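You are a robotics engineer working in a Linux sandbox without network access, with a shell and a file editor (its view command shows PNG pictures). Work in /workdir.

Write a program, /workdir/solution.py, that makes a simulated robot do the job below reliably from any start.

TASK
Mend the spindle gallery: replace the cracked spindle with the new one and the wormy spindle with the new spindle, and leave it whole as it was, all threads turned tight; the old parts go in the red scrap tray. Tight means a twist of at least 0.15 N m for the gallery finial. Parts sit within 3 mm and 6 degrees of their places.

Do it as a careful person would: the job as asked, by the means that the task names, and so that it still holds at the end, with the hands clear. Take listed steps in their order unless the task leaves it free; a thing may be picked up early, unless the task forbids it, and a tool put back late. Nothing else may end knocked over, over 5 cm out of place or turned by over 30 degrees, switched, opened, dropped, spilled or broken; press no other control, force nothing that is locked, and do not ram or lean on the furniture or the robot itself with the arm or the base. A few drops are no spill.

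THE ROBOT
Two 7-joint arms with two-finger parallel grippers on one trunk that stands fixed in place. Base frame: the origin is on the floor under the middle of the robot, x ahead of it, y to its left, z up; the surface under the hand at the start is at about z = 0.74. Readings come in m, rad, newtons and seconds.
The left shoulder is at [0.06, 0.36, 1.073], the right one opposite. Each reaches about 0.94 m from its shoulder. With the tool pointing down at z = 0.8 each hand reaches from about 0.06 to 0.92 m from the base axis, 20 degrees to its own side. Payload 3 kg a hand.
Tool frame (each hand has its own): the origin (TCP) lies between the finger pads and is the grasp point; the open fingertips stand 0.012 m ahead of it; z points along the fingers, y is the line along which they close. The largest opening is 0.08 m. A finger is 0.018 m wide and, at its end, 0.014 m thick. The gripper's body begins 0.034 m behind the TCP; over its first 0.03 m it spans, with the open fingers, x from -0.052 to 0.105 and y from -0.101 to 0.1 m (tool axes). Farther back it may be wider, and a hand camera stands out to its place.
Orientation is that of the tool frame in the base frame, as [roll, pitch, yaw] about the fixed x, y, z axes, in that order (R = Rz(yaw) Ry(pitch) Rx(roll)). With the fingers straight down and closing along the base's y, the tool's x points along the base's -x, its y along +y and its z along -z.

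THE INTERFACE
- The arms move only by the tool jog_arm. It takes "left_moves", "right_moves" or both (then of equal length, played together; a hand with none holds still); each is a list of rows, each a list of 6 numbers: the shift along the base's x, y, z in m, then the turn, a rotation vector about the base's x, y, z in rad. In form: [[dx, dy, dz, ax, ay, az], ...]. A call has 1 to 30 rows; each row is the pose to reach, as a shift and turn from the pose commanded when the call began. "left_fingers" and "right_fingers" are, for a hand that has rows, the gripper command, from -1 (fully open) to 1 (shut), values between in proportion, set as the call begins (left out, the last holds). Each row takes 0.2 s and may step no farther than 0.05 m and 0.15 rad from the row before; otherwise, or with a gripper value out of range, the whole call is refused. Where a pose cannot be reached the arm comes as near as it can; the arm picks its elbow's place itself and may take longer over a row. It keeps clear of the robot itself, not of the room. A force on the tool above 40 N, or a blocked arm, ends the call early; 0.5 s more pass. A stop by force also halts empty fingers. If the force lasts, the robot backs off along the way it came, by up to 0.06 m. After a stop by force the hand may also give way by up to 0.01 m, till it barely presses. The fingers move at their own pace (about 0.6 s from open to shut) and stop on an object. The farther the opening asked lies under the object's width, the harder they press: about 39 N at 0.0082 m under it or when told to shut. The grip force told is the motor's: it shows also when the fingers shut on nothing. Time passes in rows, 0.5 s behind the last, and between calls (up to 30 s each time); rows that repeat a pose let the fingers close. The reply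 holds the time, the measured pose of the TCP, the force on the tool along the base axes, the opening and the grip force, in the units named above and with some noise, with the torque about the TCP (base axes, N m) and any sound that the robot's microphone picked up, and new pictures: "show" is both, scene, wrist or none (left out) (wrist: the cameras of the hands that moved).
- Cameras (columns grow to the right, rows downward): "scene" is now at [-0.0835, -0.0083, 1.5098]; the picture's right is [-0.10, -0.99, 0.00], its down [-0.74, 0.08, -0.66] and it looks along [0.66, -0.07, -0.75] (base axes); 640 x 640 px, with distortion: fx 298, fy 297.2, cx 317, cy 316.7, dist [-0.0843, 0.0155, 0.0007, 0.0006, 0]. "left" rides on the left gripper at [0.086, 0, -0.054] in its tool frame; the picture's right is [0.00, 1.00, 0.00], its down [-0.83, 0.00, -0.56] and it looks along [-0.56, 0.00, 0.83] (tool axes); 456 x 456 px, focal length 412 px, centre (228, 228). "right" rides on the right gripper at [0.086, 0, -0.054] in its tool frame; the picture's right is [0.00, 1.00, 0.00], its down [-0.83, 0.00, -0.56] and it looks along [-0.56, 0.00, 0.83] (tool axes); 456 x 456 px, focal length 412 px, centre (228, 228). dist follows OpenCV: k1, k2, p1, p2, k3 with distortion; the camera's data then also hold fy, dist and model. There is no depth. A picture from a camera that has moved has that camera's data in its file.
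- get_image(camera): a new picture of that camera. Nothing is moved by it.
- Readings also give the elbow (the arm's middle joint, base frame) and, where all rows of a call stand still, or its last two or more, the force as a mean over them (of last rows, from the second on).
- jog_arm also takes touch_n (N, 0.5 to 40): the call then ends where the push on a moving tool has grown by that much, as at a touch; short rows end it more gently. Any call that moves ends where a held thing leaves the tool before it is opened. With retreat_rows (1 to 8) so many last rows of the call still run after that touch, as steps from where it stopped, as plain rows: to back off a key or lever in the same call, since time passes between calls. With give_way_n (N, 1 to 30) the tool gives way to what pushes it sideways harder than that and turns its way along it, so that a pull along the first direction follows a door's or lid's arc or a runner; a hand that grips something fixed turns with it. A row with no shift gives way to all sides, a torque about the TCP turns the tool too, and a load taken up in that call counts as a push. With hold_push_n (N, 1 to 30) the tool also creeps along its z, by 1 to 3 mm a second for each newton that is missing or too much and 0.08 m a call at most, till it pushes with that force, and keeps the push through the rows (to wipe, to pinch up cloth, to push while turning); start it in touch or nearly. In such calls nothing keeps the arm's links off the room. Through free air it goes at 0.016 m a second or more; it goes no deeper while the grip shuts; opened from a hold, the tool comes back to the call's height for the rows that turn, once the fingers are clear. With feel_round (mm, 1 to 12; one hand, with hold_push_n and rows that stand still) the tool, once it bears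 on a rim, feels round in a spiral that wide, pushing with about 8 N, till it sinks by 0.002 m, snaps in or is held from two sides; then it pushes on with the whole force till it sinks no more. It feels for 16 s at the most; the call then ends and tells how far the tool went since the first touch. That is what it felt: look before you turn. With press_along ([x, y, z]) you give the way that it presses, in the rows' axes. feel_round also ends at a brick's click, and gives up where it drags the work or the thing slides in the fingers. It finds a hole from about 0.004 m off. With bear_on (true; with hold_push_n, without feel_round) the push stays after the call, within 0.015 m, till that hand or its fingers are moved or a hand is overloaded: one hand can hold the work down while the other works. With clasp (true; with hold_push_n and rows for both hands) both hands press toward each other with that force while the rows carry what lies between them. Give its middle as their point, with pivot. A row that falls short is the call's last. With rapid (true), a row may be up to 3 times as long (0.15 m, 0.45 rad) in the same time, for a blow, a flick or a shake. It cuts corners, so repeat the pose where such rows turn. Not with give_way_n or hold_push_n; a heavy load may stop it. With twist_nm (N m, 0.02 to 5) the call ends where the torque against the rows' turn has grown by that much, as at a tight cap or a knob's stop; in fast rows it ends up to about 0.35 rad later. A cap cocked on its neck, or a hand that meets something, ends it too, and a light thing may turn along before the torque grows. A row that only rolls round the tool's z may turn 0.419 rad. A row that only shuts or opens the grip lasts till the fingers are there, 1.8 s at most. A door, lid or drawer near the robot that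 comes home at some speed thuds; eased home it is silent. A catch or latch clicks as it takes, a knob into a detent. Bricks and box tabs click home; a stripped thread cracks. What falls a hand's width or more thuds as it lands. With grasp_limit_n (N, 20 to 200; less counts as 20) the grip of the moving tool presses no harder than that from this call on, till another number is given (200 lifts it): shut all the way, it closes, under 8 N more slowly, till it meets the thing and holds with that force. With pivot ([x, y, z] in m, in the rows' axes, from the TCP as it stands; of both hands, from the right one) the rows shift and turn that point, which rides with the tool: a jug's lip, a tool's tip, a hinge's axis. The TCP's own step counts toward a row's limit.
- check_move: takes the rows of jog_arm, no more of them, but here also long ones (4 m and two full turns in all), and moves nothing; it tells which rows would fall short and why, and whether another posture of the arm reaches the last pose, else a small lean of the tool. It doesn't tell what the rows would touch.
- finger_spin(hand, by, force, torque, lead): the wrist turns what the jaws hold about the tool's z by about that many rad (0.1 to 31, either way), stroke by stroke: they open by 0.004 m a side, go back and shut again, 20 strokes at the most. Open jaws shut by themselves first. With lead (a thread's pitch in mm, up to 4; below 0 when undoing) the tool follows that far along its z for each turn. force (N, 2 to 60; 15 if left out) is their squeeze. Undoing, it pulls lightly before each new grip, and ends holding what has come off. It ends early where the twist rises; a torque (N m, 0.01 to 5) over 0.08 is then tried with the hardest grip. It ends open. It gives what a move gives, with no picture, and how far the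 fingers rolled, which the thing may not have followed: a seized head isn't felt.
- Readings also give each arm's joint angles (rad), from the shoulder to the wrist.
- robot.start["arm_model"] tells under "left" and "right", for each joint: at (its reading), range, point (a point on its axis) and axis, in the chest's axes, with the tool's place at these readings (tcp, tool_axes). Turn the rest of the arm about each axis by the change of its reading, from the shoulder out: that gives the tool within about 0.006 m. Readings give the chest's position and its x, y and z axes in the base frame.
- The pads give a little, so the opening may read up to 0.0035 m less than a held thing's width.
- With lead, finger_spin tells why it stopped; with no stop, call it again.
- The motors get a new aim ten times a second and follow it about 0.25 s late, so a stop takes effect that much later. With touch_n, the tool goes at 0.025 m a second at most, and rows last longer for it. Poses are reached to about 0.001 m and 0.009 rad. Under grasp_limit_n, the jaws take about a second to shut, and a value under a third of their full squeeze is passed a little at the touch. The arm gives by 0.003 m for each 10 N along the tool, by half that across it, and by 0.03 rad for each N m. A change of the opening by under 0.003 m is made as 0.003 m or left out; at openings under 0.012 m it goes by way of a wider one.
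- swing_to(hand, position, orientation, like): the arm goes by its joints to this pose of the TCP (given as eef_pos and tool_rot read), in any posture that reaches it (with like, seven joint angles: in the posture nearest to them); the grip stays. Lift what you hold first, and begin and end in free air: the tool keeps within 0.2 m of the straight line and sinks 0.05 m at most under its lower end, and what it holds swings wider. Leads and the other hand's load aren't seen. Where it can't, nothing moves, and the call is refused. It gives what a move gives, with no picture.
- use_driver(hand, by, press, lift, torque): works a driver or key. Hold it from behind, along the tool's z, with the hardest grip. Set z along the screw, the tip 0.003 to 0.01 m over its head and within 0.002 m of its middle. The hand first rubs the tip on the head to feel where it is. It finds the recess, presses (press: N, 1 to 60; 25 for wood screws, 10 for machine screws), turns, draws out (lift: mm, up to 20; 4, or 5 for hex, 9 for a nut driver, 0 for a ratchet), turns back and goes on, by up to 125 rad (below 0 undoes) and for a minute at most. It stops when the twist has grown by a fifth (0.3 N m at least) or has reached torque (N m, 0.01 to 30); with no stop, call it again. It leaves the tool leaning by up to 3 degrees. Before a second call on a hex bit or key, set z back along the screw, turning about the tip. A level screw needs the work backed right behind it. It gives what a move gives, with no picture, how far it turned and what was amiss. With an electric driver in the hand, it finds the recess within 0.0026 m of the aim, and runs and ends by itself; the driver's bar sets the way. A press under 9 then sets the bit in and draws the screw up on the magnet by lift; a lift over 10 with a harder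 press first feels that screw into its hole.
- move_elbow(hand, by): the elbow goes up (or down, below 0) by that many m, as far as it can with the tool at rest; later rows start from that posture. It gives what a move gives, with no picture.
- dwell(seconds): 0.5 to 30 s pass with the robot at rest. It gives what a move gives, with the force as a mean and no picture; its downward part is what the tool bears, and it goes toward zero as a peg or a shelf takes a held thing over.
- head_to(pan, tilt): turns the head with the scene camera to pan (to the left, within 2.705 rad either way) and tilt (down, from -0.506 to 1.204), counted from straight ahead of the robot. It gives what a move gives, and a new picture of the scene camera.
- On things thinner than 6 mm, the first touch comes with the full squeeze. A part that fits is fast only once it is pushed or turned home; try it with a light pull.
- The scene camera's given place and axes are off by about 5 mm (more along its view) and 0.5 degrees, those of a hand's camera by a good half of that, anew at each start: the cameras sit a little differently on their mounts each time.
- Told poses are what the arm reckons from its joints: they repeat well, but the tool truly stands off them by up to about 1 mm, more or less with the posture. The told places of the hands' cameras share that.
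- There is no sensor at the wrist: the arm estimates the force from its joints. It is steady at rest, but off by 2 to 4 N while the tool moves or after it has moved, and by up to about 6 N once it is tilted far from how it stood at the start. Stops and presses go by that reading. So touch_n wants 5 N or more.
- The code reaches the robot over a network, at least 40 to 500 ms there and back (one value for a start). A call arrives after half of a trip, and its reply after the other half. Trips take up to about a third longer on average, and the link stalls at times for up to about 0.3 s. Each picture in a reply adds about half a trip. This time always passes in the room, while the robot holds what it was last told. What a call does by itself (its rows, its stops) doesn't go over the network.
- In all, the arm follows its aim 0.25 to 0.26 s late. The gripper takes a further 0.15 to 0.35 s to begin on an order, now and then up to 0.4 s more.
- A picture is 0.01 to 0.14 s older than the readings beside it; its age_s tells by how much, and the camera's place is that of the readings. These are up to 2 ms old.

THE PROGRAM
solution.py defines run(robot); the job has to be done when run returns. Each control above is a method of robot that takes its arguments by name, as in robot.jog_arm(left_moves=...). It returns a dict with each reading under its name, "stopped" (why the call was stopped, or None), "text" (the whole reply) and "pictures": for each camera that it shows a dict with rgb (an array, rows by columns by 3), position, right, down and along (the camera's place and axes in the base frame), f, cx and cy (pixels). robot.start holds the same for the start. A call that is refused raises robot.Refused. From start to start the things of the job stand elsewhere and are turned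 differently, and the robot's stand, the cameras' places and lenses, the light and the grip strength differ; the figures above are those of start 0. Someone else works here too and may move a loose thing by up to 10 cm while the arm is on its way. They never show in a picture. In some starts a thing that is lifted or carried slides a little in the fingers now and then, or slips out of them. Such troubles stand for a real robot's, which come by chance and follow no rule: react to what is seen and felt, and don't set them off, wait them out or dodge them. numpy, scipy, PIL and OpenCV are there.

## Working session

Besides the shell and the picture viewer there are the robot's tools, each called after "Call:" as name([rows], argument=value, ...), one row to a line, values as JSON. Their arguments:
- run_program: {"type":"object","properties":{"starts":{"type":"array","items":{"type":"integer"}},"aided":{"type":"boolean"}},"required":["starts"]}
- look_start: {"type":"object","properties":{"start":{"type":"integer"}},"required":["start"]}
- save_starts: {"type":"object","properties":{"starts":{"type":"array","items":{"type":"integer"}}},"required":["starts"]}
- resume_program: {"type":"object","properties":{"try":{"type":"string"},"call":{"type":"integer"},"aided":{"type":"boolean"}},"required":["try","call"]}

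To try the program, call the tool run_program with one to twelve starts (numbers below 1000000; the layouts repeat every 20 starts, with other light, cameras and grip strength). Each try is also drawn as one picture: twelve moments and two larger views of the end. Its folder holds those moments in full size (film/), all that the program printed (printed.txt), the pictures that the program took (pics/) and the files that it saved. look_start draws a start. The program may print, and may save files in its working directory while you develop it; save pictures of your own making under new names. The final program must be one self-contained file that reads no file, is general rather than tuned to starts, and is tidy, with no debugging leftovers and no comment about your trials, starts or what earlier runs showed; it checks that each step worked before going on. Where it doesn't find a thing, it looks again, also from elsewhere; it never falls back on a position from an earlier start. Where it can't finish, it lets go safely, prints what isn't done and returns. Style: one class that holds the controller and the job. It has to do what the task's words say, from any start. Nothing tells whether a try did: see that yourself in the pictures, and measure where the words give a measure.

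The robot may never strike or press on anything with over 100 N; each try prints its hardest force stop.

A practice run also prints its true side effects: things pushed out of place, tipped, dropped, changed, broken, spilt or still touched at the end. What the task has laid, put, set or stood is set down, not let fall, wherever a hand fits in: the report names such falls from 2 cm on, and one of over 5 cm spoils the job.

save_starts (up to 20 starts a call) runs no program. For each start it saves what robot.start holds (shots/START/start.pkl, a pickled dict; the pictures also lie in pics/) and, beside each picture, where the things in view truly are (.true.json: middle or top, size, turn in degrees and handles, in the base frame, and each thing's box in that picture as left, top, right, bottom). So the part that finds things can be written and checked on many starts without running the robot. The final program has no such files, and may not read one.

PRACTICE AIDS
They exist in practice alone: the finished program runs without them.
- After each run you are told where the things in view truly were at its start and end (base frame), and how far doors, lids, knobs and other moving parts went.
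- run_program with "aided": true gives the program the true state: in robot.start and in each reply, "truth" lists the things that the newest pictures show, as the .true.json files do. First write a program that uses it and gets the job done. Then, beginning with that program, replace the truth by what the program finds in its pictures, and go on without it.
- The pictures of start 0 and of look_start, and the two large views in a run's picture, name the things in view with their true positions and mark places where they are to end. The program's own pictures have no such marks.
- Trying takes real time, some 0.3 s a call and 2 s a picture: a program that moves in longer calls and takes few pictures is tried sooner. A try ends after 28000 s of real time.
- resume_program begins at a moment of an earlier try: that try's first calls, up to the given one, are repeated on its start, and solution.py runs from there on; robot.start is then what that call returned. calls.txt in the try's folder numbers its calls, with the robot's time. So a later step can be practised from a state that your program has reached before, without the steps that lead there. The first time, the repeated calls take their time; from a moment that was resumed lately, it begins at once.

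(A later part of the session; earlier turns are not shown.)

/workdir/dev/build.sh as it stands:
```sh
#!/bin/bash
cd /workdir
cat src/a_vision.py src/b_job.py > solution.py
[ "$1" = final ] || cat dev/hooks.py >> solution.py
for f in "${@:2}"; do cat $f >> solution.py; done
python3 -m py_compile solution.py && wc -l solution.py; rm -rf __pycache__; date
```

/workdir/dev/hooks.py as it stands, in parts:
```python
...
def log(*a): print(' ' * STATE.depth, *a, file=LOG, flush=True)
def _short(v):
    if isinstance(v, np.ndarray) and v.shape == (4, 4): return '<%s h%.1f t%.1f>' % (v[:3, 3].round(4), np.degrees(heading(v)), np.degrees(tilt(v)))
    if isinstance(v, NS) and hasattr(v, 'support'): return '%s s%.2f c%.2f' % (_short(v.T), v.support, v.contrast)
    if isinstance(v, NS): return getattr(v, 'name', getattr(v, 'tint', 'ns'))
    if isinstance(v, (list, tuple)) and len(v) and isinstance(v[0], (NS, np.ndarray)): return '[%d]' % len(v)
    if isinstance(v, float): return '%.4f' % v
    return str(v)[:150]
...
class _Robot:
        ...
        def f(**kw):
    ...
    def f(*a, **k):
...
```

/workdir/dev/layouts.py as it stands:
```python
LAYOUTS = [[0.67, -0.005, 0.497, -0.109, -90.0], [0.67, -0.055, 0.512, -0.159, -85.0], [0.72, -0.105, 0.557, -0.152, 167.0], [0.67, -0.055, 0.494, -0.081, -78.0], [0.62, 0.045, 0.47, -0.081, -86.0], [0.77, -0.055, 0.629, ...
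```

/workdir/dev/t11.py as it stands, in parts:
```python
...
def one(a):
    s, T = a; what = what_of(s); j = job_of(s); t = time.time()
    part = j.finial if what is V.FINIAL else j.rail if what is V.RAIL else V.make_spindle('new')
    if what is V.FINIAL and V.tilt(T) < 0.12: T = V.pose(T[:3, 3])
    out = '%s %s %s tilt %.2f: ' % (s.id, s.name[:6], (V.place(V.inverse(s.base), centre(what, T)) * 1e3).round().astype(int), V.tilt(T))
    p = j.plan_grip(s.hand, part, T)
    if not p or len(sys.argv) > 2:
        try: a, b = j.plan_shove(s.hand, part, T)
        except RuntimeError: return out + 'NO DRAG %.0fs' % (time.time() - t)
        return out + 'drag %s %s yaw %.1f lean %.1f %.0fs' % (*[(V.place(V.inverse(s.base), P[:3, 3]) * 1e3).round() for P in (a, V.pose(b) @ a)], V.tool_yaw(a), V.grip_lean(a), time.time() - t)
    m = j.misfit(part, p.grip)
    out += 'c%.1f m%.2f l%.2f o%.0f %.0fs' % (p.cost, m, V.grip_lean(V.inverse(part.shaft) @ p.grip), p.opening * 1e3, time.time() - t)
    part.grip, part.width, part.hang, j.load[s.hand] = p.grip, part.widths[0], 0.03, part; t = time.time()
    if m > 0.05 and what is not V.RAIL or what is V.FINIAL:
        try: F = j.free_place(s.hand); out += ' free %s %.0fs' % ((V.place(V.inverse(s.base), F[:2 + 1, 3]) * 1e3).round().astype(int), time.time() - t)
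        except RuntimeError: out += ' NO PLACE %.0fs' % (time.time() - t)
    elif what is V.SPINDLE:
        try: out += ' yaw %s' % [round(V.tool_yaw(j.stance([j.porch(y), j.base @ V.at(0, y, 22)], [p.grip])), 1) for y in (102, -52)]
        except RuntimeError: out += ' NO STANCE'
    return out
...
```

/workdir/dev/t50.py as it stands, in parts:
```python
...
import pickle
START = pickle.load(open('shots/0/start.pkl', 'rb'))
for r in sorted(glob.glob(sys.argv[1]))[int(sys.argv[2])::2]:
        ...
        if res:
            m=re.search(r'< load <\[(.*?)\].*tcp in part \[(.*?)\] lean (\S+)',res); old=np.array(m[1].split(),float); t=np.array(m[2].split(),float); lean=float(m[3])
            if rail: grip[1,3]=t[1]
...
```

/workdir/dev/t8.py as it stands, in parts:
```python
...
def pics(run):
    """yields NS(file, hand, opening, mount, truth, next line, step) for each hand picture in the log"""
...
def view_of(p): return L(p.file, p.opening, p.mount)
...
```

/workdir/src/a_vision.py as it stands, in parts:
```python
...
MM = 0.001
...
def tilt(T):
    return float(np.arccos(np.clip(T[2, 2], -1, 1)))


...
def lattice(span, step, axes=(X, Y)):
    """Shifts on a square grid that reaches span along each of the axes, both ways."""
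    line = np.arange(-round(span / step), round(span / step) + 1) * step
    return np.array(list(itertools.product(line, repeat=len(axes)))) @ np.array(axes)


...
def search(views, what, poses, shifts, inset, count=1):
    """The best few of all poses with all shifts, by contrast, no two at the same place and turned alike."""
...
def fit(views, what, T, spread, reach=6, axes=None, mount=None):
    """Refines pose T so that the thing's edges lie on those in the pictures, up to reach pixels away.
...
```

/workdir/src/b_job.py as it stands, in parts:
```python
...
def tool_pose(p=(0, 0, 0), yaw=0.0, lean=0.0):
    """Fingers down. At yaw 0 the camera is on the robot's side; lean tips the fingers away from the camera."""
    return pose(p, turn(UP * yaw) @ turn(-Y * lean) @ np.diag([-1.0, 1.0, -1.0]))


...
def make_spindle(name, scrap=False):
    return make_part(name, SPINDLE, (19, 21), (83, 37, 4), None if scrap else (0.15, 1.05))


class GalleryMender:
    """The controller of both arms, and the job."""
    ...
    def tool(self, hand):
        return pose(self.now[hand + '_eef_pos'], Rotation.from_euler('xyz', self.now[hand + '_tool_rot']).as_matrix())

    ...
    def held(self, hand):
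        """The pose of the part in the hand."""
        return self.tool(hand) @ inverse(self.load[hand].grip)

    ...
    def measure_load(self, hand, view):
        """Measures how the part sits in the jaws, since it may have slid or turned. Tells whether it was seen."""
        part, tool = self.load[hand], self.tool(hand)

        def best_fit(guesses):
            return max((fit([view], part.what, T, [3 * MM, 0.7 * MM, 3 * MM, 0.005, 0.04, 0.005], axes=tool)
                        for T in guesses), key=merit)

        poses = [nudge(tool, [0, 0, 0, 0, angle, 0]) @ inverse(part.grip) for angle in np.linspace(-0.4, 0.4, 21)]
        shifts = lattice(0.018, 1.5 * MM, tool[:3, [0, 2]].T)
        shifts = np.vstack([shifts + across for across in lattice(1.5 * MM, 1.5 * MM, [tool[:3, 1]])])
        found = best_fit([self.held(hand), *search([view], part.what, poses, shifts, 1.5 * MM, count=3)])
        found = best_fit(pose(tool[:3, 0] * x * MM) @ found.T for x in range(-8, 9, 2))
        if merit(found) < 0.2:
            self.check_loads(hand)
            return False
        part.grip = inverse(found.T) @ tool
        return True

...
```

```bash
cd /workdir && cat dev/t8.py | head -40; for r in 034_start101 034_start92 034_start93; do echo == $r; grep -n -E "< load|> grasp|> measure_load|XX" runs/$r/log.txt | cut -c1-170 | grep -v "> measure_load" | head -22; done
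```

```text
import sys, re, time; sys.path.insert(0,'dev')
from dbg import *
import types
V = types.ModuleType('V'); exec(open('src/a_vision.py').read() + open('src/b_job.py').read(), V.__dict__)
from layouts import LAYOUTS
MM = 0.001
_CAST = {}
def cast_of(f):
    d, cam = f.rsplit('/', 1)[0], f[:-4].rsplit('_', 1)[1]
    if (d, cam) not in _CAST:
        fs = sorted(glob.glob(d + '/*_%s.png' % cam), key=lambda f: int(f.split('/')[-1].split('_')[0]))
        _CAST[d, cam] = V.make_view(load_pic(fs[min(1, len(fs) - 1)]), np.zeros(6), []).cast
    return _CAST[d, cam]
def L(f, opening=0.08, mount=np.zeros(6)):
    p = load_pic(f); v = V.make_view(p, mount, [], cast_of(f))
    if 'scene' not in f: v.tool = v.told @ V.inverse(V.CAMERA); v.covers = [(V.fingers(opening), v.tool)]
    return v
def G(run):
    n = int(run.split('start')[1]) % 20
    return V.pose([LAYOUTS[n][0], LAYOUTS[n][1], 0.752])
def pics(run):
    """yields NS(file, hand, opening, mount, truth, next line, step) for each hand picture in the log"""
    lines = open(run + '/log.txt').read().split('\n'); n = dict(left=0, right=0); op = dict(left=.08, right=.08); mount = dict(left=np.zeros(6), right=np.zeros(6))
    files = {h: sorted(glob.glob(run + '/pics/*_%s.png' % h), key=lambda f: int(f.split('/')[-1].split('_')[0]))[1:] for h in n}; cal = None; steps = []
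    for i, l in enumerate(lines):
        m = re.search(r's (?:jog_|fing) ([lr]) .* o ([\d.]+) ', l)
        if m: op['left' if m[1] == 'l' else 'right'] = float(m[2])
        m = re.match(r'( *)> (\w+)(.*)', l)
        if m:
            steps = [s for s in steps if s[0] < len(m[1])] + [(len(m[1]), m[2])]
            if m[2] == 'calibrate': cal = m[3].split()[0]
        m = re.search(r'< mount \[(.*?)\]', l)
        if m: mount[cal] = np.array(m[1].split(), float)
        m = re.search(r'( *)#(\d+) pic (left|right) \|(.*)', l)
        if m:
            h = m[3]; tr = [(t[0].strip(), np.array(eval(t[1])), int(t[2]), int(t[3])) for t in re.findall(r'([a-z ]+) (\[.*?\]) y(-?\d+) t(-?\d+)', m[4])]
            if n[h] < len(files[h]):
                yield V.NS(file=files[h][n[h]], call=int(m[2]), hand=h, opening=op[h], mount=mount[h].copy(), truth=tr, next=lines[i + 1], steps=[s[1] for s in steps if s[0] < len(m[1]) - 1], run=run)
            n[h] += 1
def view_of(p): return L(p.file, p.opening, p.mount)
== 034_start101
219:    > grasp right finial <[0.    0.    0.014] h180.0 t180.0>
256:  > grasp right top rail <[0.    0.    0.003] h-90.0 t180.0>
291:    > grasp left cracked spindle <[0.    0.    0.083] h180.0 t139.9>
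311:    < load <[0.5693 0.0162 0.8006] h0.3 t0.6> tcp in part [ 0.0007 -0.0004  0.0816] lean 0.694
358:    > grasp left new spindle <[0.    0.    0.083] h180.0 t157.1>
382:    < load <[0.6683 0.0463 0.7997] h0.4 t0.2> tcp in part [ 0.0008 -0.0003  0.0825] lean 0.399
409:    < load <[0.6689 0.0464 0.7923] h0.4 t0.2> tcp in part [0.0005 0.0001 0.0826] lean 0.404
437:    < load <[0.6698 0.0474 0.7925] h0.5 t0.3> tcp in part [ 0.0011 -0.0001  0.0823] lean 0.400
465:    < load <[0.6694 0.0461 0.7935] h0.5 t0.2> tcp in part [ 0.0006 -0.      0.0825] lean 0.402
515:    > grasp left wormy spindle <[0.    0.    0.083] h180.0 t139.9>
535:    < load <[ 0.5684 -0.0917  0.8012] h-0.5 t1.4> tcp in part [-0.0016  0.      0.0823] lean 0.718
582:    > grasp left new spindle <[0.    0.    0.083] h180.0 t157.1>
606:    < load <[ 0.6673 -0.1083  0.8015] h-0.1 t0.5> tcp in part [0.0004 0.     0.0831] lean 0.405
634:    < load <[ 0.6697 -0.107   0.7923] h-0.2 t0.2> tcp in part [0.     0.0001 0.0831] lean 0.407
701:   < load <[ 0.6253 -0.0538  0.9182] h-0.2 t0.2> tcp in part [-0.0002 -0.001   0.0025] lean 0.000
718:   < load <[ 0.6693 -0.0542  0.9173] h-0.1 t0.3> tcp in part [-0.0001  0.      0.0031] lean 0.000
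749:   < load <[ 0.6238 -0.0546  0.917 ] h0.1 t0.4> tcp in part [-0.0004  0.0006  0.0024] lean 0.001
766:   < load <[ 0.6689 -0.0545  0.9165] h-0.3 t0.2> tcp in part [-0.0001  0.0004  0.0028] lean 0.001
836:     > grasp right finial <[ 0.0001 -0.0002  0.0136] h-179.8 t179.8>
== 034_start92
222:    > grasp right finial <[0.    0.    0.014] h180.0 t180.0>
266:  > grasp right top rail <[0.    0.    0.003] h-90.0 t180.0>
307:    > grasp left cracked spindle <[0.    0.    0.083] h180.0 t139.9>
329:    < load <[ 0.5701 -0.0316  0.8008] h0.1 t0.6> tcp in part [0.0011 0.0006 0.0827] lean 0.702
390:    > grasp left new spindle <[0.    0.    0.083] h180.0 t157.1>
414:    < load <[ 0.6706 -0.0007  0.8001] h0.4 t0.7> tcp in part [-0.0009  0.0007  0.0839] lean 0.403
438:    < load <[ 0.6695 -0.0038  0.7926] h0.5 t0.8> tcp in part [0.0001 0.0006 0.084 ] lean 0.394
486:    > grasp left wormy spindle <[0.    0.    0.083] h180.0 t139.9>
506:    < load <[ 0.5701 -0.1412  0.8007] h-0.0 t1.1> tcp in part [-0.0012  0.001   0.0827] lean 0.718
561:    > grasp left new spindle <[0.    0.    0.083] h180.0 t157.1>
585:    < load <[ 0.6693 -0.1567  0.7993] h-0.5 t0.6> tcp in part [-0.001   0.0015  0.0833] lean 0.406
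613:    < load <[ 0.6702 -0.1577  0.7918] h-0.5 t0.3> tcp in part [-0.0005  0.0009  0.084 ] lean 0.405
675:   < load <[ 0.6249 -0.1058  0.9172] h0.2 t0.2> tcp in part [ 0.0003 -0.0005  0.0033] lean 0.000
692:   < load <[ 0.6694 -0.1065  0.9162] h0.1 t0.1> tcp in part [-0.0002 -0.0002  0.0035] lean 0.000
760:     > grasp right finial <[-0.     -0.0001  0.0143] h-179.7 t180.0>
== 034_start93
214:    > grasp right finial <[0.    0.    0.014] h180.0 t180.0>
254:  > grasp right top rail <[0.    0.    0.003] h-90.0 t180.0>
291:    > grasp left cracked spindle <[0.    0.    0.083] h180.0 t139.9>
313:    < load <[0.5194 0.0662 0.801 ] h-0.0 t0.6> tcp in part [-0.0021 -0.0008  0.0826] lean 0.719
360:    > grasp left new spindle <[0.    0.    0.083] h180.0 t157.1>
384:    < load <[0.6193 0.0977 0.8005] h0.1 t0.2> tcp in part [-0.0011 -0.0011  0.0832] lean 0.403
408:    < load <[0.6205 0.0987 0.793 ] h0.2 t0.2> tcp in part [-0.0013 -0.0011  0.0834] lean 0.404
454:    > grasp left wormy spindle <[0.    0.    0.083] h180.0 t139.9>
474:    < load <[ 0.5212 -0.0389  0.8013] h0.1 t0.7> tcp in part [-0.0008 -0.0007  0.0826] lean 0.714
519:    > grasp left new spindle <[0.    0.    0.083] h180.0 t157.1>
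543:    < load <[ 0.6224 -0.0556  0.7998] h-0.0 t0.7> tcp in part [-0.0008 -0.0011  0.0836] lean 0.403
571:    < load <[ 0.621  -0.0559  0.7929] h-0.0 t0.2> tcp in part [-0.001  -0.0009  0.0833] lean 0.401
639:   < load <[ 0.5757 -0.008   0.9214] h-0.0 t0.3> tcp in part [-0.      0.0042 -0.0008] lean 0.000
656:   < load <[0.6203 0.0009 0.9142] h0.1 t0.4> tcp in part [0.0006 0.0002 0.0025] lean 0.000
723:     > grasp right finial <[-0.0001  0.0002  0.014 ] h-179.9 t179.8>
```

```bash
cd /workdir && cat > dev/t51.py <<'EOF'
"""measure_load outliers: details"""
exec(open('dev/t8.py').read())
import pickle
START = pickle.load(open('shots/0/start.pkl', 'rb'))
SRC = open('src/a_vision.py').read() + open('src/b_job.py').read()
W = types.ModuleType('W'); exec(SRC.replace("        shifts = np.vstack([shifts + across for across in lattice(1.5 * MM, 1.5 * MM, [tool[:3, 1]])])\n", ""), W.__dict__)
for r, k in [a.split(':') for a in sys.argv[1:]]:
    r='runs/'+r
    lines=open(r+'/log.txt').read().split('\n'); idx={int(m[1]):i for i,l in enumerate(lines) if (m:=re.search(r'#(\d+) pic',l))}
    ps=[p for p in pics(r) if 'measure_load' in p.next]; p=ps[int(k)-1]
    i=idx[p.call]; res=next((l for l in lines[i:i+25] if '< load' in l),None)
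    m=re.search(r'< load <\[(.*?)\].*tcp in part \[(.*?)\] lean (\S+)',res); old=np.array(m[1].split(),float); t=np.array(m[2].split(),float); lean=float(m[3])
    print(r,p.file,res); print('   truth',[(n,c.tolist()) for n,c,_,_ in p.truth if 'sp' in n and np.linalg.norm(c[:2]-old[:2])<0.02])
    for M in (V,W):
      for dz,dl in ((0.002,0.05),(0,0)):
        j=M.GalleryMender(M.NS(start=START)); v=view_of(p); j.tool=lambda h:v.tool; j.check_loads=lambda h:None
        part=M.make_spindle('s'); part.grip=M.tool_pose([0,0,t[2]+dz],0,lean+dl); j.load[p.hand]=part
        ok=j.measure_load(p.hand,v); T=j.held(p.hand); f=M.fit([v],M.SPINDLE,T,[1e-6]*6,2)
        print('  ',M.__name__,dz,ok,(T[:3,3]-old).round(4),'tilt %.2f'%M.tilt(T),'s%.2f c%.2f'%(f.support,f.contrast))
EOF
python3 dev/t51.py 034_start101:6 034_start92:4 034_start93:1
```

```text
runs/034_start101 runs/034_start101/pics/272_left.png     < load <[ 0.5684 -0.0917  0.8012] h-0.5 t1.4> tcp in part [-0.0016  0.      0.0823] lean 0.718
   truth [('wormy sp', [0.569, -0.091, 0.844])]
   V 0.002 True [-0.0131  0.0006  0.004 ] tilt 0.28 s0.34 c0.64
   V 0 True [ 0.0001  0.     -0.    ] tilt 0.02 s0.82 c0.72
   W 0.002 True [0. 0. 0.] tilt 0.03 s0.82 c0.72
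   W 0 True [0. 0. 0.] tilt 0.03 s0.83 c0.72
runs/034_start92 runs/034_start92/pics/285_left.png     < load <[ 0.5701 -0.1412  0.8007] h-0.0 t1.1> tcp in part [-0.0012  0.001   0.0827] lean 0.718
   truth [('wormy sp', [0.57, -0.141, 0.844])]
   V 0.002 True [-0.0062 -0.0002  0.0015] tilt 0.19 s0.46 c0.54
   V 0 True [-0.0005  0.      0.0004] tilt 0.02 s0.72 c0.50
   W 0.002 True [-0.0005  0.      0.0001] tilt 0.03 s0.74 c0.48
   W 0 True [-0.0005  0.      0.0004] tilt 0.02 s0.72 c0.50
runs/034_start93 runs/034_start93/pics/193_left.png     < load <[0.5194 0.0662 0.801 ] h-0.0 t0.6> tcp in part [-0.0021 -0.0008  0.0826] lean 0.719
   truth [('cracked sp', [0.518, 0.065, 0.844])]
   V 0.002 True [-0.0259 -0.0001  0.0092] tilt 0.47 s0.43 c0.61
   V 0 True [ 0.0003  0.     -0.0001] tilt 0.01 s0.90 c0.59
   W 0.002 True [-0.0259 -0.0001  0.0092] tilt 0.47 s0.43 c0.61
   W 0 True [ 0.0003  0.     -0.0001] tilt 0.01 s0.90 c0.59
```

```bash
cd /workdir && python3 - <<'EOF'
p='src/b_job.py'; s=open(p).read()
old="        found = best_fit([self.held(hand), *search([view], part.what, poses, shifts, 1.5 * MM, count=3)])\n"
new="        found = best_fit([*poses[4:-4], *search([view], part.what, poses, shifts, 1.5 * MM, count=3)])\n"
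assert old in s
open(p,'w').write(s.replace(old,new))
EOF
python3 dev/t51.py 034_start101:6 034_start92:4 034_start93:1 | grep -E "^runs|  V"
(timeout 560 python3 dev/t50.py 'runs/03[47]_start*' 0 > /tmp/a0.txt 2>&1 &  timeout 560 python3 dev/t50.py 'runs/03[47]_start*' 1 > /tmp/a1.txt 2>&1; wait); cat /tmp/a0.txt /tmp/a1.txt
```

```text
runs/034_start101 runs/034_start101/pics/272_left.png     < load <[ 0.5684 -0.0917  0.8012] h-0.5 t1.4> tcp in part [-0.0016  0.      0.0823] lean 0.718
   V 0.002 True [ 0.0003  0.     -0.0001] tilt 0.02 s0.82 c0.78
   V 0 True [ 0.0001  0.     -0.    ] tilt 0.02 s0.82 c0.72
runs/034_start92 runs/034_start92/pics/285_left.png     < load <[ 0.5701 -0.1412  0.8007] h-0.0 t1.1> tcp in part [-0.0012  0.001   0.0827] lean 0.718
   V 0.002 True [-0.0001  0.0001 -0.    ] tilt 0.02 s0.80 c0.52
   V 0 True [-0.0005  0.      0.0004] tilt 0.02 s0.72 c0.50
runs/034_start93 runs/034_start93/pics/193_left.png     < load <[0.5194 0.0662 0.801 ] h-0.0 t0.6> tcp in part [-0.0021 -0.0008  0.0826] lean 0.719
   V 0.002 True [ 0.0001  0.     -0.0001] tilt 0.01 s0.88 c0.57
   V 0 True [ 0.0001  0.     -0.0001] tilt 0.01 s0.89 c0.59
034_start100 s0.2 s0.0 s0.1 s0.1 s0.1 s0.1 R0.1 R0.1 0.7s
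034_start102 s0.5 s0.1 s0.0 s0.5 s0.4 s0.1 R0.1 R0.1 0.7s
034_start92 s1.8 s0.0 s0.1 s0.1 s0.1 s0.1 R0.1 R0.0 0.7s
034_start94 s0.6 s0.3 s0.2 s0.1 s0.1 s0.1 R4.4 R0.4 0.7s
034_start96 s0.1 s0.1 s0.1 s0.1 s0.1 s0.1 R0.1 R0.0 0.7s
034_start98 s0.1 s0.1 s0.1 s0.1 s0.1 s0.1 R4.7 R0.3 0.8s
037_start108 s0.1 s0.2 s0.1 s0.6 s0.3 s0.1 R3.2 R0.1 0.8s
037_start110 s0.4 s0.0 s0.1 s0.6 s0.1 s0.1 R1.3 R0.9 R1.6 R1.3 R1.2 R1.5 R1.1 R0.8 0.7s
037_start112 s0.1 s0.0 s0.1 s0.1 s0.1 s0.1 R1.8 R7.6 R0.0 0.8s
037_start115 s0.1 s0.1 s0.1 s0.0 s0.1 s0.1 R0.4 R0.1 R0.4 R0.1 0.8s
037_start118 s0.0 s0.0 s0.1 s0.1 s0.1 s0.1 R0.1 R0.0 0.6s
034_start101 s0.3 s0.1 s0.1 s0.1 s0.0 s0.3 s0.1 s0.1 R0.1 R0.1 R0.1 R0.1 0.7s
034_start105 s0.0 s0.1 s0.1 s0.2 s0.1 s0.0 R0.4 R0.1 0.8s
034_start93 s0.1 s0.1 s0.1 s0.2 s0.1 s0.0 R5.0 R0.1 0.7s
034_start95 s0.0 s0.1 s0.1 s0.1 s0.1 s0.1 R0.4 R0.0 0.7s
034_start97 s0.1 s0.1 s0.2 s0.2 s0.1 s0.1 R0.4 R0.1 0.7s
034_start99 s0.3 s0.0 s0.1 s0.1 s0.1 s0.0 R3.3 R0.1 0.8s
037_start109 s0.2 s0.1 s0.1 s0.1 s0.1 s0.1 R0.0 R0.0 0.8s
037_start111 s0.7 s0.1 s0.2 s0.0 s0.0 s0.0 R0.5 R0.1 0.7s
037_start114 s0.1 s0.0 s0.1 s0.8 s0.1 s0.2 R7.2 R1.4 0.8s
037_start116 s0.3 s0.1 s0.1 s0.1 s0.1 s0.8 s0.2 s0.1 s0.1 R6.1 R0.1 0.6s
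037_start125 s0.1 s0.0 s0.1 s0.1 s0.1 s0.1 R0.1 R0.0 0.8s
```

```bash
cd /workdir && cp src/b_job.py dev/b_job_v26.py && cp src/a_vision.py dev/a_vision_v26.py && dev/build.sh dev && df -h . | tail -1
```

```text
1845 solution.py
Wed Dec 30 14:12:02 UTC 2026
/dev/vda        252G  5.8G   76G   8% /
```

Call:
run_program(starts=[110,126,127,128,129,130,131,132,133,134], aided=true)

```text
start 110: the program ran to its end; ended at 986 s after 402 calls; force stops 0; side effects: none; picture: runs/038_start110/film.png
truly, at the start (base frame, m): spindle middle [0.465, 0.185, 0.808], turned -90.0 degrees; spindle middle [0.62, 0.047, 0.818], turned -90.0 degrees; spindle middle [0.465, 0.125, 0.808], turned -90.0 degrees; spindle middle [0.62, -0.107, 0.818], turned -90.0 degrees; top rail middle [0.62, -0.005, 0.869], turned -90.0 degrees; gallery finial middle [0.62, -0.005, 0.891], turned -90.0 degrees; cracked spindle middle [0.62, 0.097, 0.818], turned -90.0 degrees; wormy spindle middle [0.62, -0.057, 0.818], turned -90.0 degrees; scrap tray top [0.456, -0.154, 0.744], turned -75.0 degrees; red tape gun middle [0.564, 0.434, 0.769], turned 10.0 degrees; gallery base middle [0.62, -0.005, 0.817], turned -90.0 degrees; spindle gallery leaflet middle [0.911, 0.11, 0.873], turned -89.0 degrees; red scrap tray middle [0.456, -0.154, 0.757], turned -75.0 degrees
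truly, at the end (base frame, m): spindle middle [0.619, -0.057, 0.818], turned -53.0 degrees; spindle middle [0.619, 0.046, 0.818], turned -89.0 degrees; spindle middle [0.619, 0.096, 0.818], turned -91.0 degrees; spindle middle [0.619, -0.107, 0.818], turned -90.0 degrees; top rail middle [0.62, -0.005, 0.869], turned -90.0 degrees; gallery finial middle [0.619, -0.005, 0.891], turned 140.0 degrees; cracked spindle middle [0.429, -0.146, 0.754], turned -150.0 degrees; wormy spindle middle [0.478, -0.129, 0.754], turned -165.0 degrees; scrap tray top [0.456, -0.154, 0.744], turned -75.0 degrees; red tape gun middle [0.564, 0.434, 0.769], turned 10.0 degrees; red scrap tray middle [0.456, -0.154, 0.757], turned -75.0 degrees; brown carton back bottom flap middle [0.438, 0.685, 0.751], turned to 0.0 degrees (shut 90.0, open 0.0)
truly, parts that move: brown carton right bottom flap turns from 90 (shut) to 0 (open) degrees: -0 at the start, -0 to -0 on the way, -0 at the end; brown carton back bottom flap turns from 90 (shut) to 0 (open) degrees: 0 at the start, 0 to 0 on the way, 0 at the end; brown carton right wall turns from 90 (shut) to 0 (open) degrees: 2 at the start, 2 to 2 on the way, 2 at the end
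Setback: the new spindle slipped out of the left hand.
The gallery is mended.

start 126: the program ran to its end; ended at 1083 s after 399 calls; force stops 0; side effects: none; picture: runs/038_start126/film.png
truly, at the start (base frame, m): spindle middle [0.515, 0.185, 0.808], turned -90.0 degrees; spindle middle [0.67, 0.047, 0.818], turned -90.0 degrees; spindle middle [0.515, 0.125, 0.808], turned -90.0 degrees; spindle middle [0.67, -0.107, 0.818], turned -90.0 degrees; top rail middle [0.67, -0.005, 0.869], turned -90.0 degrees; gallery finial middle [0.67, -0.005, 0.891], turned -90.0 degrees; cracked spindle middle [0.67, 0.097, 0.818], turned -90.0 degrees; wormy spindle middle [0.67, -0.057, 0.818], turned -90.0 degrees; scrap tray top [0.512, -0.167, 0.744], turned -85.0 degrees; red scrap tray middle [0.512, -0.167, 0.757], turned -85.0 degrees; gallery base middle [0.67, -0.005, 0.817], turned -90.0 degrees; red tape gun middle [0.614, 0.434, 0.769], turned 10.0 degrees; spindle gallery leaflet middle [0.85, 0.028, 0.873], turned -89.0 degrees
truly, at the end (base frame, m): spindle middle [0.67, -0.055, 0.818], turned -102.0 degrees; spindle middle [0.67, 0.049, 0.818], turned -90.0 degrees; spindle middle [0.67, 0.098, 0.818], turned -91.0 degrees; spindle middle [0.669, -0.106, 0.818], turned -91.0 degrees; top rail middle [0.67, -0.003, 0.869], turned -90.0 degrees; gallery finial middle [0.67, -0.004, 0.891], turned 148.0 degrees; cracked spindle middle [0.5, -0.145, 0.754], turned -26.0 degrees; wormy spindle middle [0.513, -0.167, 0.754], turned -26.0 degrees; scrap tray top [0.512, -0.167, 0.744], turned -85.0 degrees; red tape gun middle [0.614, 0.434, 0.769], turned 10.0 degrees; red scrap tray middle [0.512, -0.167, 0.757], turned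 -85.0 degrees; brown carton right bottom flap middle [0.492, 0.655, 0.745], turned to -0.0 degrees (shut 90.0, open 0.0); brown carton back bottom flap middle [0.488, 0.685, 0.751], turned to 0.0 degrees (shut 90.0, open 0.0)
truly, parts that move: brown carton right bottom flap turns from 90 (shut) to 0 (open) degrees: -0 at the start, -0 to -0 on the way, -0 at the end; brown carton back bottom flap turns from 90 (shut) to 0 (open) degrees: 0 at the start, 0 to 0 on the way, 0 at the end
The top rail slipped out of the right hand; it will be picked up again.
The gallery is mended.

start 127: the program ran to its end; ended at 936 s after 356 calls; force stops 0; side effects: none; picture: runs/038_start127/film.png
truly, at the start (base frame, m): spindle middle [0.515, 0.135, 0.808], turned -90.0 degrees; spindle middle [0.67, -0.003, 0.818], turned -90.0 degrees; spindle middle [0.515, 0.075, 0.808], turned -90.0 degrees; spindle middle [0.67, -0.157, 0.818], turned -90.0 degrees; top rail middle [0.67, -0.055, 0.869], turned -90.0 degrees; gallery finial middle [0.67, -0.055, 0.891], turned -90.0 degrees; cracked spindle middle [0.67, 0.047, 0.818], turned -90.0 degrees; wormy spindle middle [0.67, -0.107, 0.818], turned -90.0 degrees; scrap tray top [0.506, -0.134, 0.744], turned -103.0 degrees; red tape gun middle [0.614, 0.384, 0.769], turned 10.0 degrees; red scrap tray middle [0.506, -0.134, 0.757], turned -103.0 degrees; gallery base middle [0.67, -0.055, 0.817], turned -90.0 degrees
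truly, at the end (base frame, m): spindle middle [0.669, -0.106, 0.818], turned -87.0 degrees; spindle middle [0.67, -0.002, 0.818], turned -89.0 degrees; spindle middle [0.671, 0.048, 0.818], turned -89.0 degrees; spindle middle [0.67, -0.156, 0.818], turned -89.0 degrees; top rail middle [0.67, -0.053, 0.869], turned -90.0 degrees; gallery finial middle [0.67, -0.054, 0.891], turned 115.0 degrees; cracked spindle middle [0.5, -0.142, 0.754], turned 180.0 degrees; wormy spindle middle [0.536, -0.122, 0.754], turned 168.0 degrees; scrap tray top [0.506, -0.134, 0.744], turned -103.0 degrees; red tape gun middle [0.614, 0.384, 0.769], turned 10.0 degrees; brown carton right bottom flap middle [0.492, 0.605, 0.745], turned to -0.0 degrees (shut 90.0, open 0.0); brown carton back bottom flap middle [0.488, 0.635, 0.751], turned to 0.0 degrees (shut 90.0, open 0.0); brown carton back wall middle [0.58, 0.635, 0.751], turned to 178.0 degrees (shut 90.0, open 0.0)
truly, parts that move: brown carton right bottom flap turns from 90 (shut) to 0 (open) degrees: -0 at the start, -0 to -0 on the way, -0 at the end; brown carton back bottom flap turns from 90 (shut) to 0 (open) degrees: 0 at the start, 0 to 0 on the way, 0 at the end; brown carton right wall turns from 90 (shut) to 0 (open) degrees: 2 at the start, 2 to 2 on the way, 2 at the end; brown carton back wall turns from 90 (shut) to 0 (open) degrees: 178 at the start, 178 to 178 on the way, 178 at the end
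The gallery is mended.

start 128: the program ran to its end; ended at 958 s after 356 calls; force stops 0; side effects: none; picture: runs/038_start128/film.png
truly, at the start (base frame, m): spindle middle [0.465, 0.135, 0.808], turned -90.0 degrees; spindle middle [0.62, -0.003, 0.818], turned -90.0 degrees; spindle middle [0.465, 0.075, 0.808], turned -90.0 degrees; spindle middle [0.62, -0.157, 0.818], turned -90.0 degrees; top rail middle [0.62, -0.055, 0.869], turned -90.0 degrees; gallery finial middle [0.62, -0.055, 0.891], turned -90.0 degrees; cracked spindle middle [0.62, 0.047, 0.818], turned -90.0 degrees; wormy spindle middle [0.62, -0.107, 0.818], turned -90.0 degrees; scrap tray top [0.451, -0.178, 0.744], turned -84.0 degrees; red scrap tray middle [0.451, -0.178, 0.757], turned -84.0 degrees; red tape gun middle [0.564, 0.384, 0.769], turned 10.0 degrees; gallery base middle [0.62, -0.055, 0.817], turned -90.0 degrees
truly, at the end (base frame, m): spindle middle [0.62, -0.107, 0.818], turned -92.0 degrees; spindle middle [0.621, -0.003, 0.818], turned -92.0 degrees; spindle middle [0.62, 0.047, 0.818], turned -90.0 degrees; spindle middle [0.619, -0.157, 0.818], turned -90.0 degrees; top rail middle [0.621, -0.056, 0.869], turned -90.0 degrees; gallery finial middle [0.62, -0.055, 0.891], turned 128.0 degrees; cracked spindle middle [0.45, -0.163, 0.754], turned 141.0 degrees; wormy spindle middle [0.451, -0.201, 0.754], turned 141.0 degrees; scrap tray top [0.451, -0.178, 0.744], turned -84.0 degrees; red tape gun middle [0.564, 0.384, 0.769], turned 10.0 degrees; brown carton right bottom flap middle [0.442, 0.605, 0.745], turned to -0.0 degrees (shut 90.0, open 0.0); brown carton back bottom flap middle [0.438, 0.635, 0.751], turned to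 0.0 degrees (shut 90.0, open 0.0); brown carton right wall middle [0.53, 0.605, 0.745], turned to 2.0 degrees (shut 90.0, open 0.0); red scrap tray middle [0.451, -0.178, 0.757], turned -84.0 degrees; brown carton back wall middle [0.53, 0.635, 0.751], turned to 178.0 degrees (shut 90.0, open 0.0)
truly, parts that move: brown carton right bottom flap turns from 90 (shut) to 0 (open) degrees: -0 at the start, -0 to -0 on the way, -0 at the end; brown carton back bottom flap turns from 90 (shut) to 0 (open) degrees: 0 at the start, 0 to 0 on the way, 0 at the end; brown carton right wall turns from 90 (shut) to 0 (open) degrees: 2 at the start, 2 to 2 on the way, 2 at the end; brown carton back wall turns from 90 (shut) to 0 (open) degrees: 178 at the start, 178 to 178 on the way, 178 at the end
The gallery is mended.

start 129: the program ran to its end; ended at 1011 s after 425 calls; force stops 0; side effects: none; picture: runs/038_start129/film.png
truly, at the start (base frame, m): spindle middle [0.565, 0.135, 0.808], turned -90.0 degrees; spindle middle [0.72, -0.003, 0.818], turned -90.0 degrees; spindle middle [0.565, 0.075, 0.808], turned -90.0 degrees; spindle middle [0.72, -0.157, 0.818], turned -90.0 degrees; top rail middle [0.72, -0.055, 0.869], turned -90.0 degrees; gallery finial middle [0.72, -0.055, 0.891], turned -90.0 degrees; cracked spindle middle [0.72, 0.047, 0.818], turned -90.0 degrees; wormy spindle middle [0.72, -0.107, 0.818], turned -90.0 degrees; scrap tray top [0.579, -0.225, 0.744], turned -79.0 degrees; red scrap tray middle [0.579, -0.225, 0.757], turned -79.0 degrees; red tape gun middle [0.664, 0.384, 0.769], turned 10.0 degrees; gallery base middle [0.72, -0.055, 0.817], turned -90.0 degrees; spindle gallery leaflet middle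 [0.963, 0.027, 0.873], turned -96.0 degrees
truly, at the end (base frame, m): spindle middle [0.72, -0.107, 0.818], turned -90.0 degrees; spindle middle [0.721, -0.003, 0.818], turned -90.0 degrees; spindle middle [0.72, 0.046, 0.818], turned -89.0 degrees; spindle middle [0.721, -0.157, 0.818], turned -90.0 degrees; top rail middle [0.72, -0.056, 0.869], turned -90.0 degrees; gallery finial middle [0.721, -0.055, 0.891], turned 150.0 degrees; cracked spindle middle [0.563, -0.186, 0.754], turned 130.0 degrees; wormy spindle middle [0.572, -0.208, 0.754], turned 131.0 degrees; scrap tray top [0.579, -0.225, 0.744], turned -79.0 degrees; brown carton right bottom flap middle [0.543, 0.605, 0.745], turned to -0.0 degrees (shut 90.0, open 0.0); red tape gun middle [0.664, 0.384, 0.769], turned 10.0 degrees; red scrap tray middle [0.579, -0.225, 0.757], turned -79.0 degrees; brown carton back bottom flap middle [0.539, 0.635, 0.751], turned to 0.0 degrees (shut 90.0, open 0.0)
truly, parts that move: brown carton right bottom flap turns from 90 (shut) to 0 (open) degrees: -0 at the start, -0 to -0 on the way, -0 at the end; brown carton back bottom flap turns from 90 (shut) to 0 (open) degrees: 0 at the start, 0 to 0 on the way, 0 at the end
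The gallery is mended.

start 130: the program ran to its end; ended at 978 s after 360 calls; force stops 0; side effects: none; picture: runs/038_start130/film.png
truly, at the start (base frame, m): spindle middle [0.465, 0.185, 0.808], turned -90.0 degrees; spindle middle [0.62, 0.047, 0.818], turned -90.0 degrees; spindle middle [0.465, 0.125, 0.808], turned -90.0 degrees; spindle middle [0.62, -0.107, 0.818], turned -90.0 degrees; top rail middle [0.62, -0.005, 0.869], turned -90.0 degrees; gallery finial middle [0.62, -0.005, 0.891], turned -90.0 degrees; cracked spindle middle [0.62, 0.097, 0.818], turned -90.0 degrees; wormy spindle middle [0.62, -0.057, 0.818], turned -90.0 degrees; scrap tray top [0.456, -0.154, 0.744], turned -75.0 degrees; gallery base middle [0.62, -0.005, 0.817], turned -90.0 degrees; red scrap tray middle [0.456, -0.154, 0.757], turned -75.0 degrees; red tape gun middle [0.564, 0.434, 0.769], turned 10.0 degrees
truly, at the end (base frame, m): spindle middle [0.619, -0.057, 0.818], turned -90.0 degrees; spindle middle [0.619, 0.046, 0.818], turned -89.0 degrees; spindle middle [0.619, 0.097, 0.818], turned -90.0 degrees; spindle middle [0.619, -0.107, 0.818], turned -90.0 degrees; top rail middle [0.619, -0.005, 0.869], turned -90.0 degrees; gallery finial middle [0.619, -0.005, 0.891], turned -35.0 degrees; cracked spindle middle [0.437, -0.143, 0.754], turned -148.0 degrees; wormy spindle middle [0.479, -0.13, 0.754], turned -165.0 degrees; scrap tray top [0.456, -0.154, 0.744], turned -75.0 degrees; red tape gun middle [0.564, 0.434, 0.769], turned 10.0 degrees; red scrap tray middle [0.456, -0.154, 0.757], turned -75.0 degrees; brown carton back bottom flap middle [0.439, 0.685, 0.751], turned to 0.0 degrees (shut 90.0, open 0.0)
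truly, parts that move: brown carton right bottom flap turns from 90 (shut) to 0 (open) degrees: -0 at the start, -0 to -0 on the way, -0 at the end; brown carton back bottom flap turns from 90 (shut) to 0 (open) degrees: 0 at the start, 0 to 0 on the way, 0 at the end; brown carton right wall turns from 90 (shut) to 0 (open) degrees: 2 at the start, 2 to 2 on the way, 2 at the end
The gallery is mended.

start 131: the program ran to its end; ended at 889 s after 353 calls; force stops 0; side effects: none; picture: runs/038_start131/film.png
truly, at the start (base frame, m): spindle middle [0.515, 0.135, 0.808], turned -90.0 degrees; spindle middle [0.67, -0.003, 0.818], turned -90.0 degrees; spindle middle [0.515, 0.075, 0.808], turned -90.0 degrees; spindle middle [0.67, -0.157, 0.818], turned -90.0 degrees; top rail middle [0.67, -0.055, 0.869], turned -90.0 degrees; gallery finial middle [0.67, -0.055, 0.891], turned -90.0 degrees; cracked spindle middle [0.67, 0.047, 0.818], turned -90.0 degrees; wormy spindle middle [0.67, -0.107, 0.818], turned -90.0 degrees; scrap tray top [0.503, -0.184, 0.744], turned -83.0 degrees; red scrap tray middle [0.503, -0.184, 0.757], turned -83.0 degrees; gallery base middle [0.67, -0.055, 0.817], turned -90.0 degrees; red tape gun middle [0.614, 0.384, 0.769], turned 10.0 degrees
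truly, at the end (base frame, m): spindle middle [0.67, -0.106, 0.818], turned -90.0 degrees; spindle middle [0.67, -0.003, 0.818], turned -90.0 degrees; spindle middle [0.67, 0.047, 0.818], turned -91.0 degrees; spindle middle [0.67, -0.157, 0.818], turned -90.0 degrees; top rail middle [0.669, -0.055, 0.869], turned -90.0 degrees; gallery finial middle [0.67, -0.055, 0.891], turned 146.0 degrees; cracked spindle middle [0.511, -0.189, 0.754], turned -50.0 degrees; wormy spindle middle [0.48, -0.134, 0.754], turned 131.0 degrees; scrap tray top [0.503, -0.184, 0.744], turned -83.0 degrees; red tape gun middle [0.614, 0.384, 0.769], turned 10.0 degrees; brown carton right bottom flap middle [0.492, 0.605, 0.745], turned to -0.0 degrees (shut 90.0, open 0.0); brown carton back bottom flap middle [0.488, 0.635, 0.751], turned to 0.0 degrees (shut 90.0, open 0.0); red scrap tray middle [0.503, -0.184, 0.757], turned -83.0 degrees; brown carton back wall middle [0.58, 0.635, 0.751], turned to 178.0 degrees (shut 90.0, open 0.0)
truly, parts that move: brown carton right bottom flap turns from 90 (shut) to 0 (open) degrees: -0 at the start, -0 to -0 on the way, -0 at the end; brown carton back bottom flap turns from 90 (shut) to 0 (open) degrees: 0 at the start, 0 to 0 on the way, 0 at the end; brown carton right wall turns from 90 (shut) to 0 (open) degrees: 2 at the start, 2 to 2 on the way, 2 at the end; brown carton back wall turns from 90 (shut) to 0 (open) degrees: 178 at the start, 178 to 178 on the way, 178 at the end
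The gallery is mended.

start 132: the program ran to its end; ended at 1107 s after 408 calls; force stops 0; side effects: none; picture: runs/038_start132/film.png
truly, at the start (base frame, m): spindle middle [0.515, 0.085, 0.808], turned -90.0 degrees; spindle middle [0.67, -0.053, 0.818], turned -90.0 degrees; spindle middle [0.515, 0.025, 0.808], turned -90.0 degrees; spindle middle [0.67, -0.207, 0.818], turned -90.0 degrees; top rail middle [0.67, -0.105, 0.869], turned -90.0 degrees; gallery finial middle [0.67, -0.105, 0.891], turned -90.0 degrees; cracked spindle middle [0.67, -0.003, 0.818], turned -90.0 degrees; wormy spindle middle [0.67, -0.157, 0.818], turned -90.0 degrees; scrap tray top [0.503, -0.268, 0.744], turned -74.0 degrees; red scrap tray middle [0.503, -0.268, 0.757], turned -74.0 degrees; red tape gun middle [0.614, 0.334, 0.769], turned 10.0 degrees; gallery base middle [0.67, -0.105, 0.817], turned -90.0 degrees; spindle gallery leaflet middle [0.859, -0.08, 0.873], turned -91.0 degrees
truly, at the end (base frame, m): spindle middle [0.67, -0.156, 0.818], turned -90.0 degrees; spindle middle [0.671, -0.052, 0.818], turned -91.0 degrees; spindle middle [0.671, -0.002, 0.818], turned -91.0 degrees; spindle middle [0.67, -0.207, 0.818], turned -90.0 degrees; top rail middle [0.671, -0.103, 0.869], turned -90.0 degrees; gallery finial middle [0.67, -0.104, 0.891], turned -32.0 degrees; cracked spindle middle [0.481, -0.21, 0.754], turned 133.0 degrees; wormy spindle middle [0.528, -0.267, 0.754], turned 152.0 degrees; scrap tray top [0.503, -0.268, 0.744], turned -74.0 degrees; red scrap tray middle [0.503, -0.268, 0.757], turned -74.0 degrees; brown carton right bottom flap middle [0.493, 0.555, 0.745], turned to -0.0 degrees (shut 90.0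, open 0.0); brown carton back bottom flap middle [0.489, 0.585, 0.751], turned to 0.0 degrees (shut 90.0, open 0.0); red tape gun middle [0.614, 0.334, 0.769], turned 10.0 degrees; brown carton back wall middle [0.58, 0.585, 0.751], turned to 178.0 degrees (shut 90.0, open 0.0)
truly, parts that move: brown carton right bottom flap turns from 90 (shut) to 0 (open) degrees: -0 at the start, -0 to -0 on the way, -0 at the end; brown carton back bottom flap turns from 90 (shut) to 0 (open) degrees: 0 at the start, 0 to 0 on the way, 0 at the end; brown carton right wall turns from 90 (shut) to 0 (open) degrees: 2 at the start, 2 to 2 on the way, 2 at the end; brown carton back wall turns from 90 (shut) to 0 (open) degrees: 178 at the start, 178 to 178 on the way, 178 at the end
Setback: the finial is no longer where it was seen.
The gallery is mended.

start 133: the program ran to its end; ended at 962 s after 368 calls; force stops 1, the hardest at 40 N; side effects: none; picture: runs/038_start133/film.png
truly, at the start (base frame, m): spindle middle [0.465, 0.185, 0.808], turned -90.0 degrees; spindle middle [0.62, 0.047, 0.818], turned -90.0 degrees; spindle middle [0.465, 0.125, 0.808], turned -90.0 degrees; spindle middle [0.62, -0.107, 0.818], turned -90.0 degrees; top rail middle [0.62, -0.005, 0.869], turned -90.0 degrees; gallery finial middle [0.62, -0.005, 0.891], turned -90.0 degrees; cracked spindle middle [0.62, 0.097, 0.818], turned -90.0 degrees; wormy spindle middle [0.62, -0.057, 0.818], turned -90.0 degrees; scrap tray top [0.467, -0.104, 0.744], turned -95.0 degrees; red scrap tray middle [0.467, -0.104, 0.757], turned -95.0 degrees; gallery base middle [0.62, -0.005, 0.817], turned -90.0 degrees; red tape gun middle [0.564, 0.434, 0.769], turned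 10.0 degrees
truly, at the end (base frame, m): spindle middle [0.62, -0.055, 0.818], turned -88.0 degrees; spindle middle [0.62, 0.049, 0.818], turned -89.0 degrees; spindle middle [0.62, 0.099, 0.818], turned -90.0 degrees; spindle middle [0.619, -0.106, 0.818], turned -89.0 degrees; top rail middle [0.621, -0.004, 0.869], turned -90.0 degrees; gallery finial middle [0.62, -0.004, 0.891], turned 141.0 degrees; cracked spindle middle [0.457, -0.115, 0.754], turned -170.0 degrees; wormy spindle middle [0.483, -0.09, 0.754], turned -170.0 degrees; scrap tray top [0.467, -0.104, 0.744], turned -95.0 degrees; red tape gun middle [0.564, 0.434, 0.769], turned 10.0 degrees; brown carton right bottom flap middle [0.442, 0.655, 0.745], turned to -0.0 degrees (shut 90.0, open 0.0); brown carton back bottom flap middle [0.438, 0.685, 0.751], turned to 0.0 degrees (shut 90.0, open 0.0); brown carton right wall middle [0.53, 0.655, 0.745], turned to 2.0 degrees (shut 90.0, open 0.0)
truly, parts that move: brown carton right bottom flap turns from 90 (shut) to 0 (open) degrees: -0 at the start, -0 to -0 on the way, -0 at the end; brown carton back bottom flap turns from 90 (shut) to 0 (open) degrees: 0 at the start, 0 to 0 on the way, 0 at the end; brown carton right wall turns from 90 (shut) to 0 (open) degrees: 2 at the start, 2 to 2 on the way, 2 at the end
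The gallery is mended.

start 134: the program ran to its end; ended at 1014 s after 413 calls; force stops 0; side effects: none; picture: runs/038_start134/film.png
truly, at the start (base frame, m): spindle middle [0.515, 0.235, 0.808], turned -90.0 degrees; spindle middle [0.67, 0.097, 0.818], turned -90.0 degrees; spindle middle [0.515, 0.175, 0.808], turned -90.0 degrees; spindle middle [0.67, -0.057, 0.818], turned -90.0 degrees; top rail middle [0.67, 0.045, 0.869], turned -90.0 degrees; gallery finial middle [0.67, 0.045, 0.891], turned -90.0 degrees; cracked spindle middle [0.67, 0.147, 0.818], turned -90.0 degrees; wormy spindle middle [0.67, -0.007, 0.818], turned -90.0 degrees; scrap tray top [0.497, -0.13, 0.744], turned -86.0 degrees; red scrap tray middle [0.497, -0.13, 0.757], turned -86.0 degrees; gallery base middle [0.67, 0.045, 0.817], turned -90.0 degrees; red tape gun middle [0.614, 0.484, 0.769], turned 10.0 degrees
truly, at the end (base frame, m): spindle middle [0.669, -0.007, 0.818], turned -91.0 degrees; spindle middle [0.67, 0.096, 0.818], turned -87.0 degrees; spindle middle [0.67, 0.146, 0.818], turned -91.0 degrees; spindle middle [0.67, -0.058, 0.818], turned -89.0 degrees; top rail middle [0.67, 0.045, 0.869], turned -90.0 degrees; gallery finial middle [0.67, 0.045, 0.891], turned 147.0 degrees; cracked spindle middle [0.509, -0.129, 0.754], turned -27.0 degrees; wormy spindle middle [0.484, -0.106, 0.754], turned -26.0 degrees; scrap tray top [0.497, -0.13, 0.744], turned -86.0 degrees; red tape gun middle [0.614, 0.484, 0.769], turned 10.0 degrees
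The gallery is mended.
```

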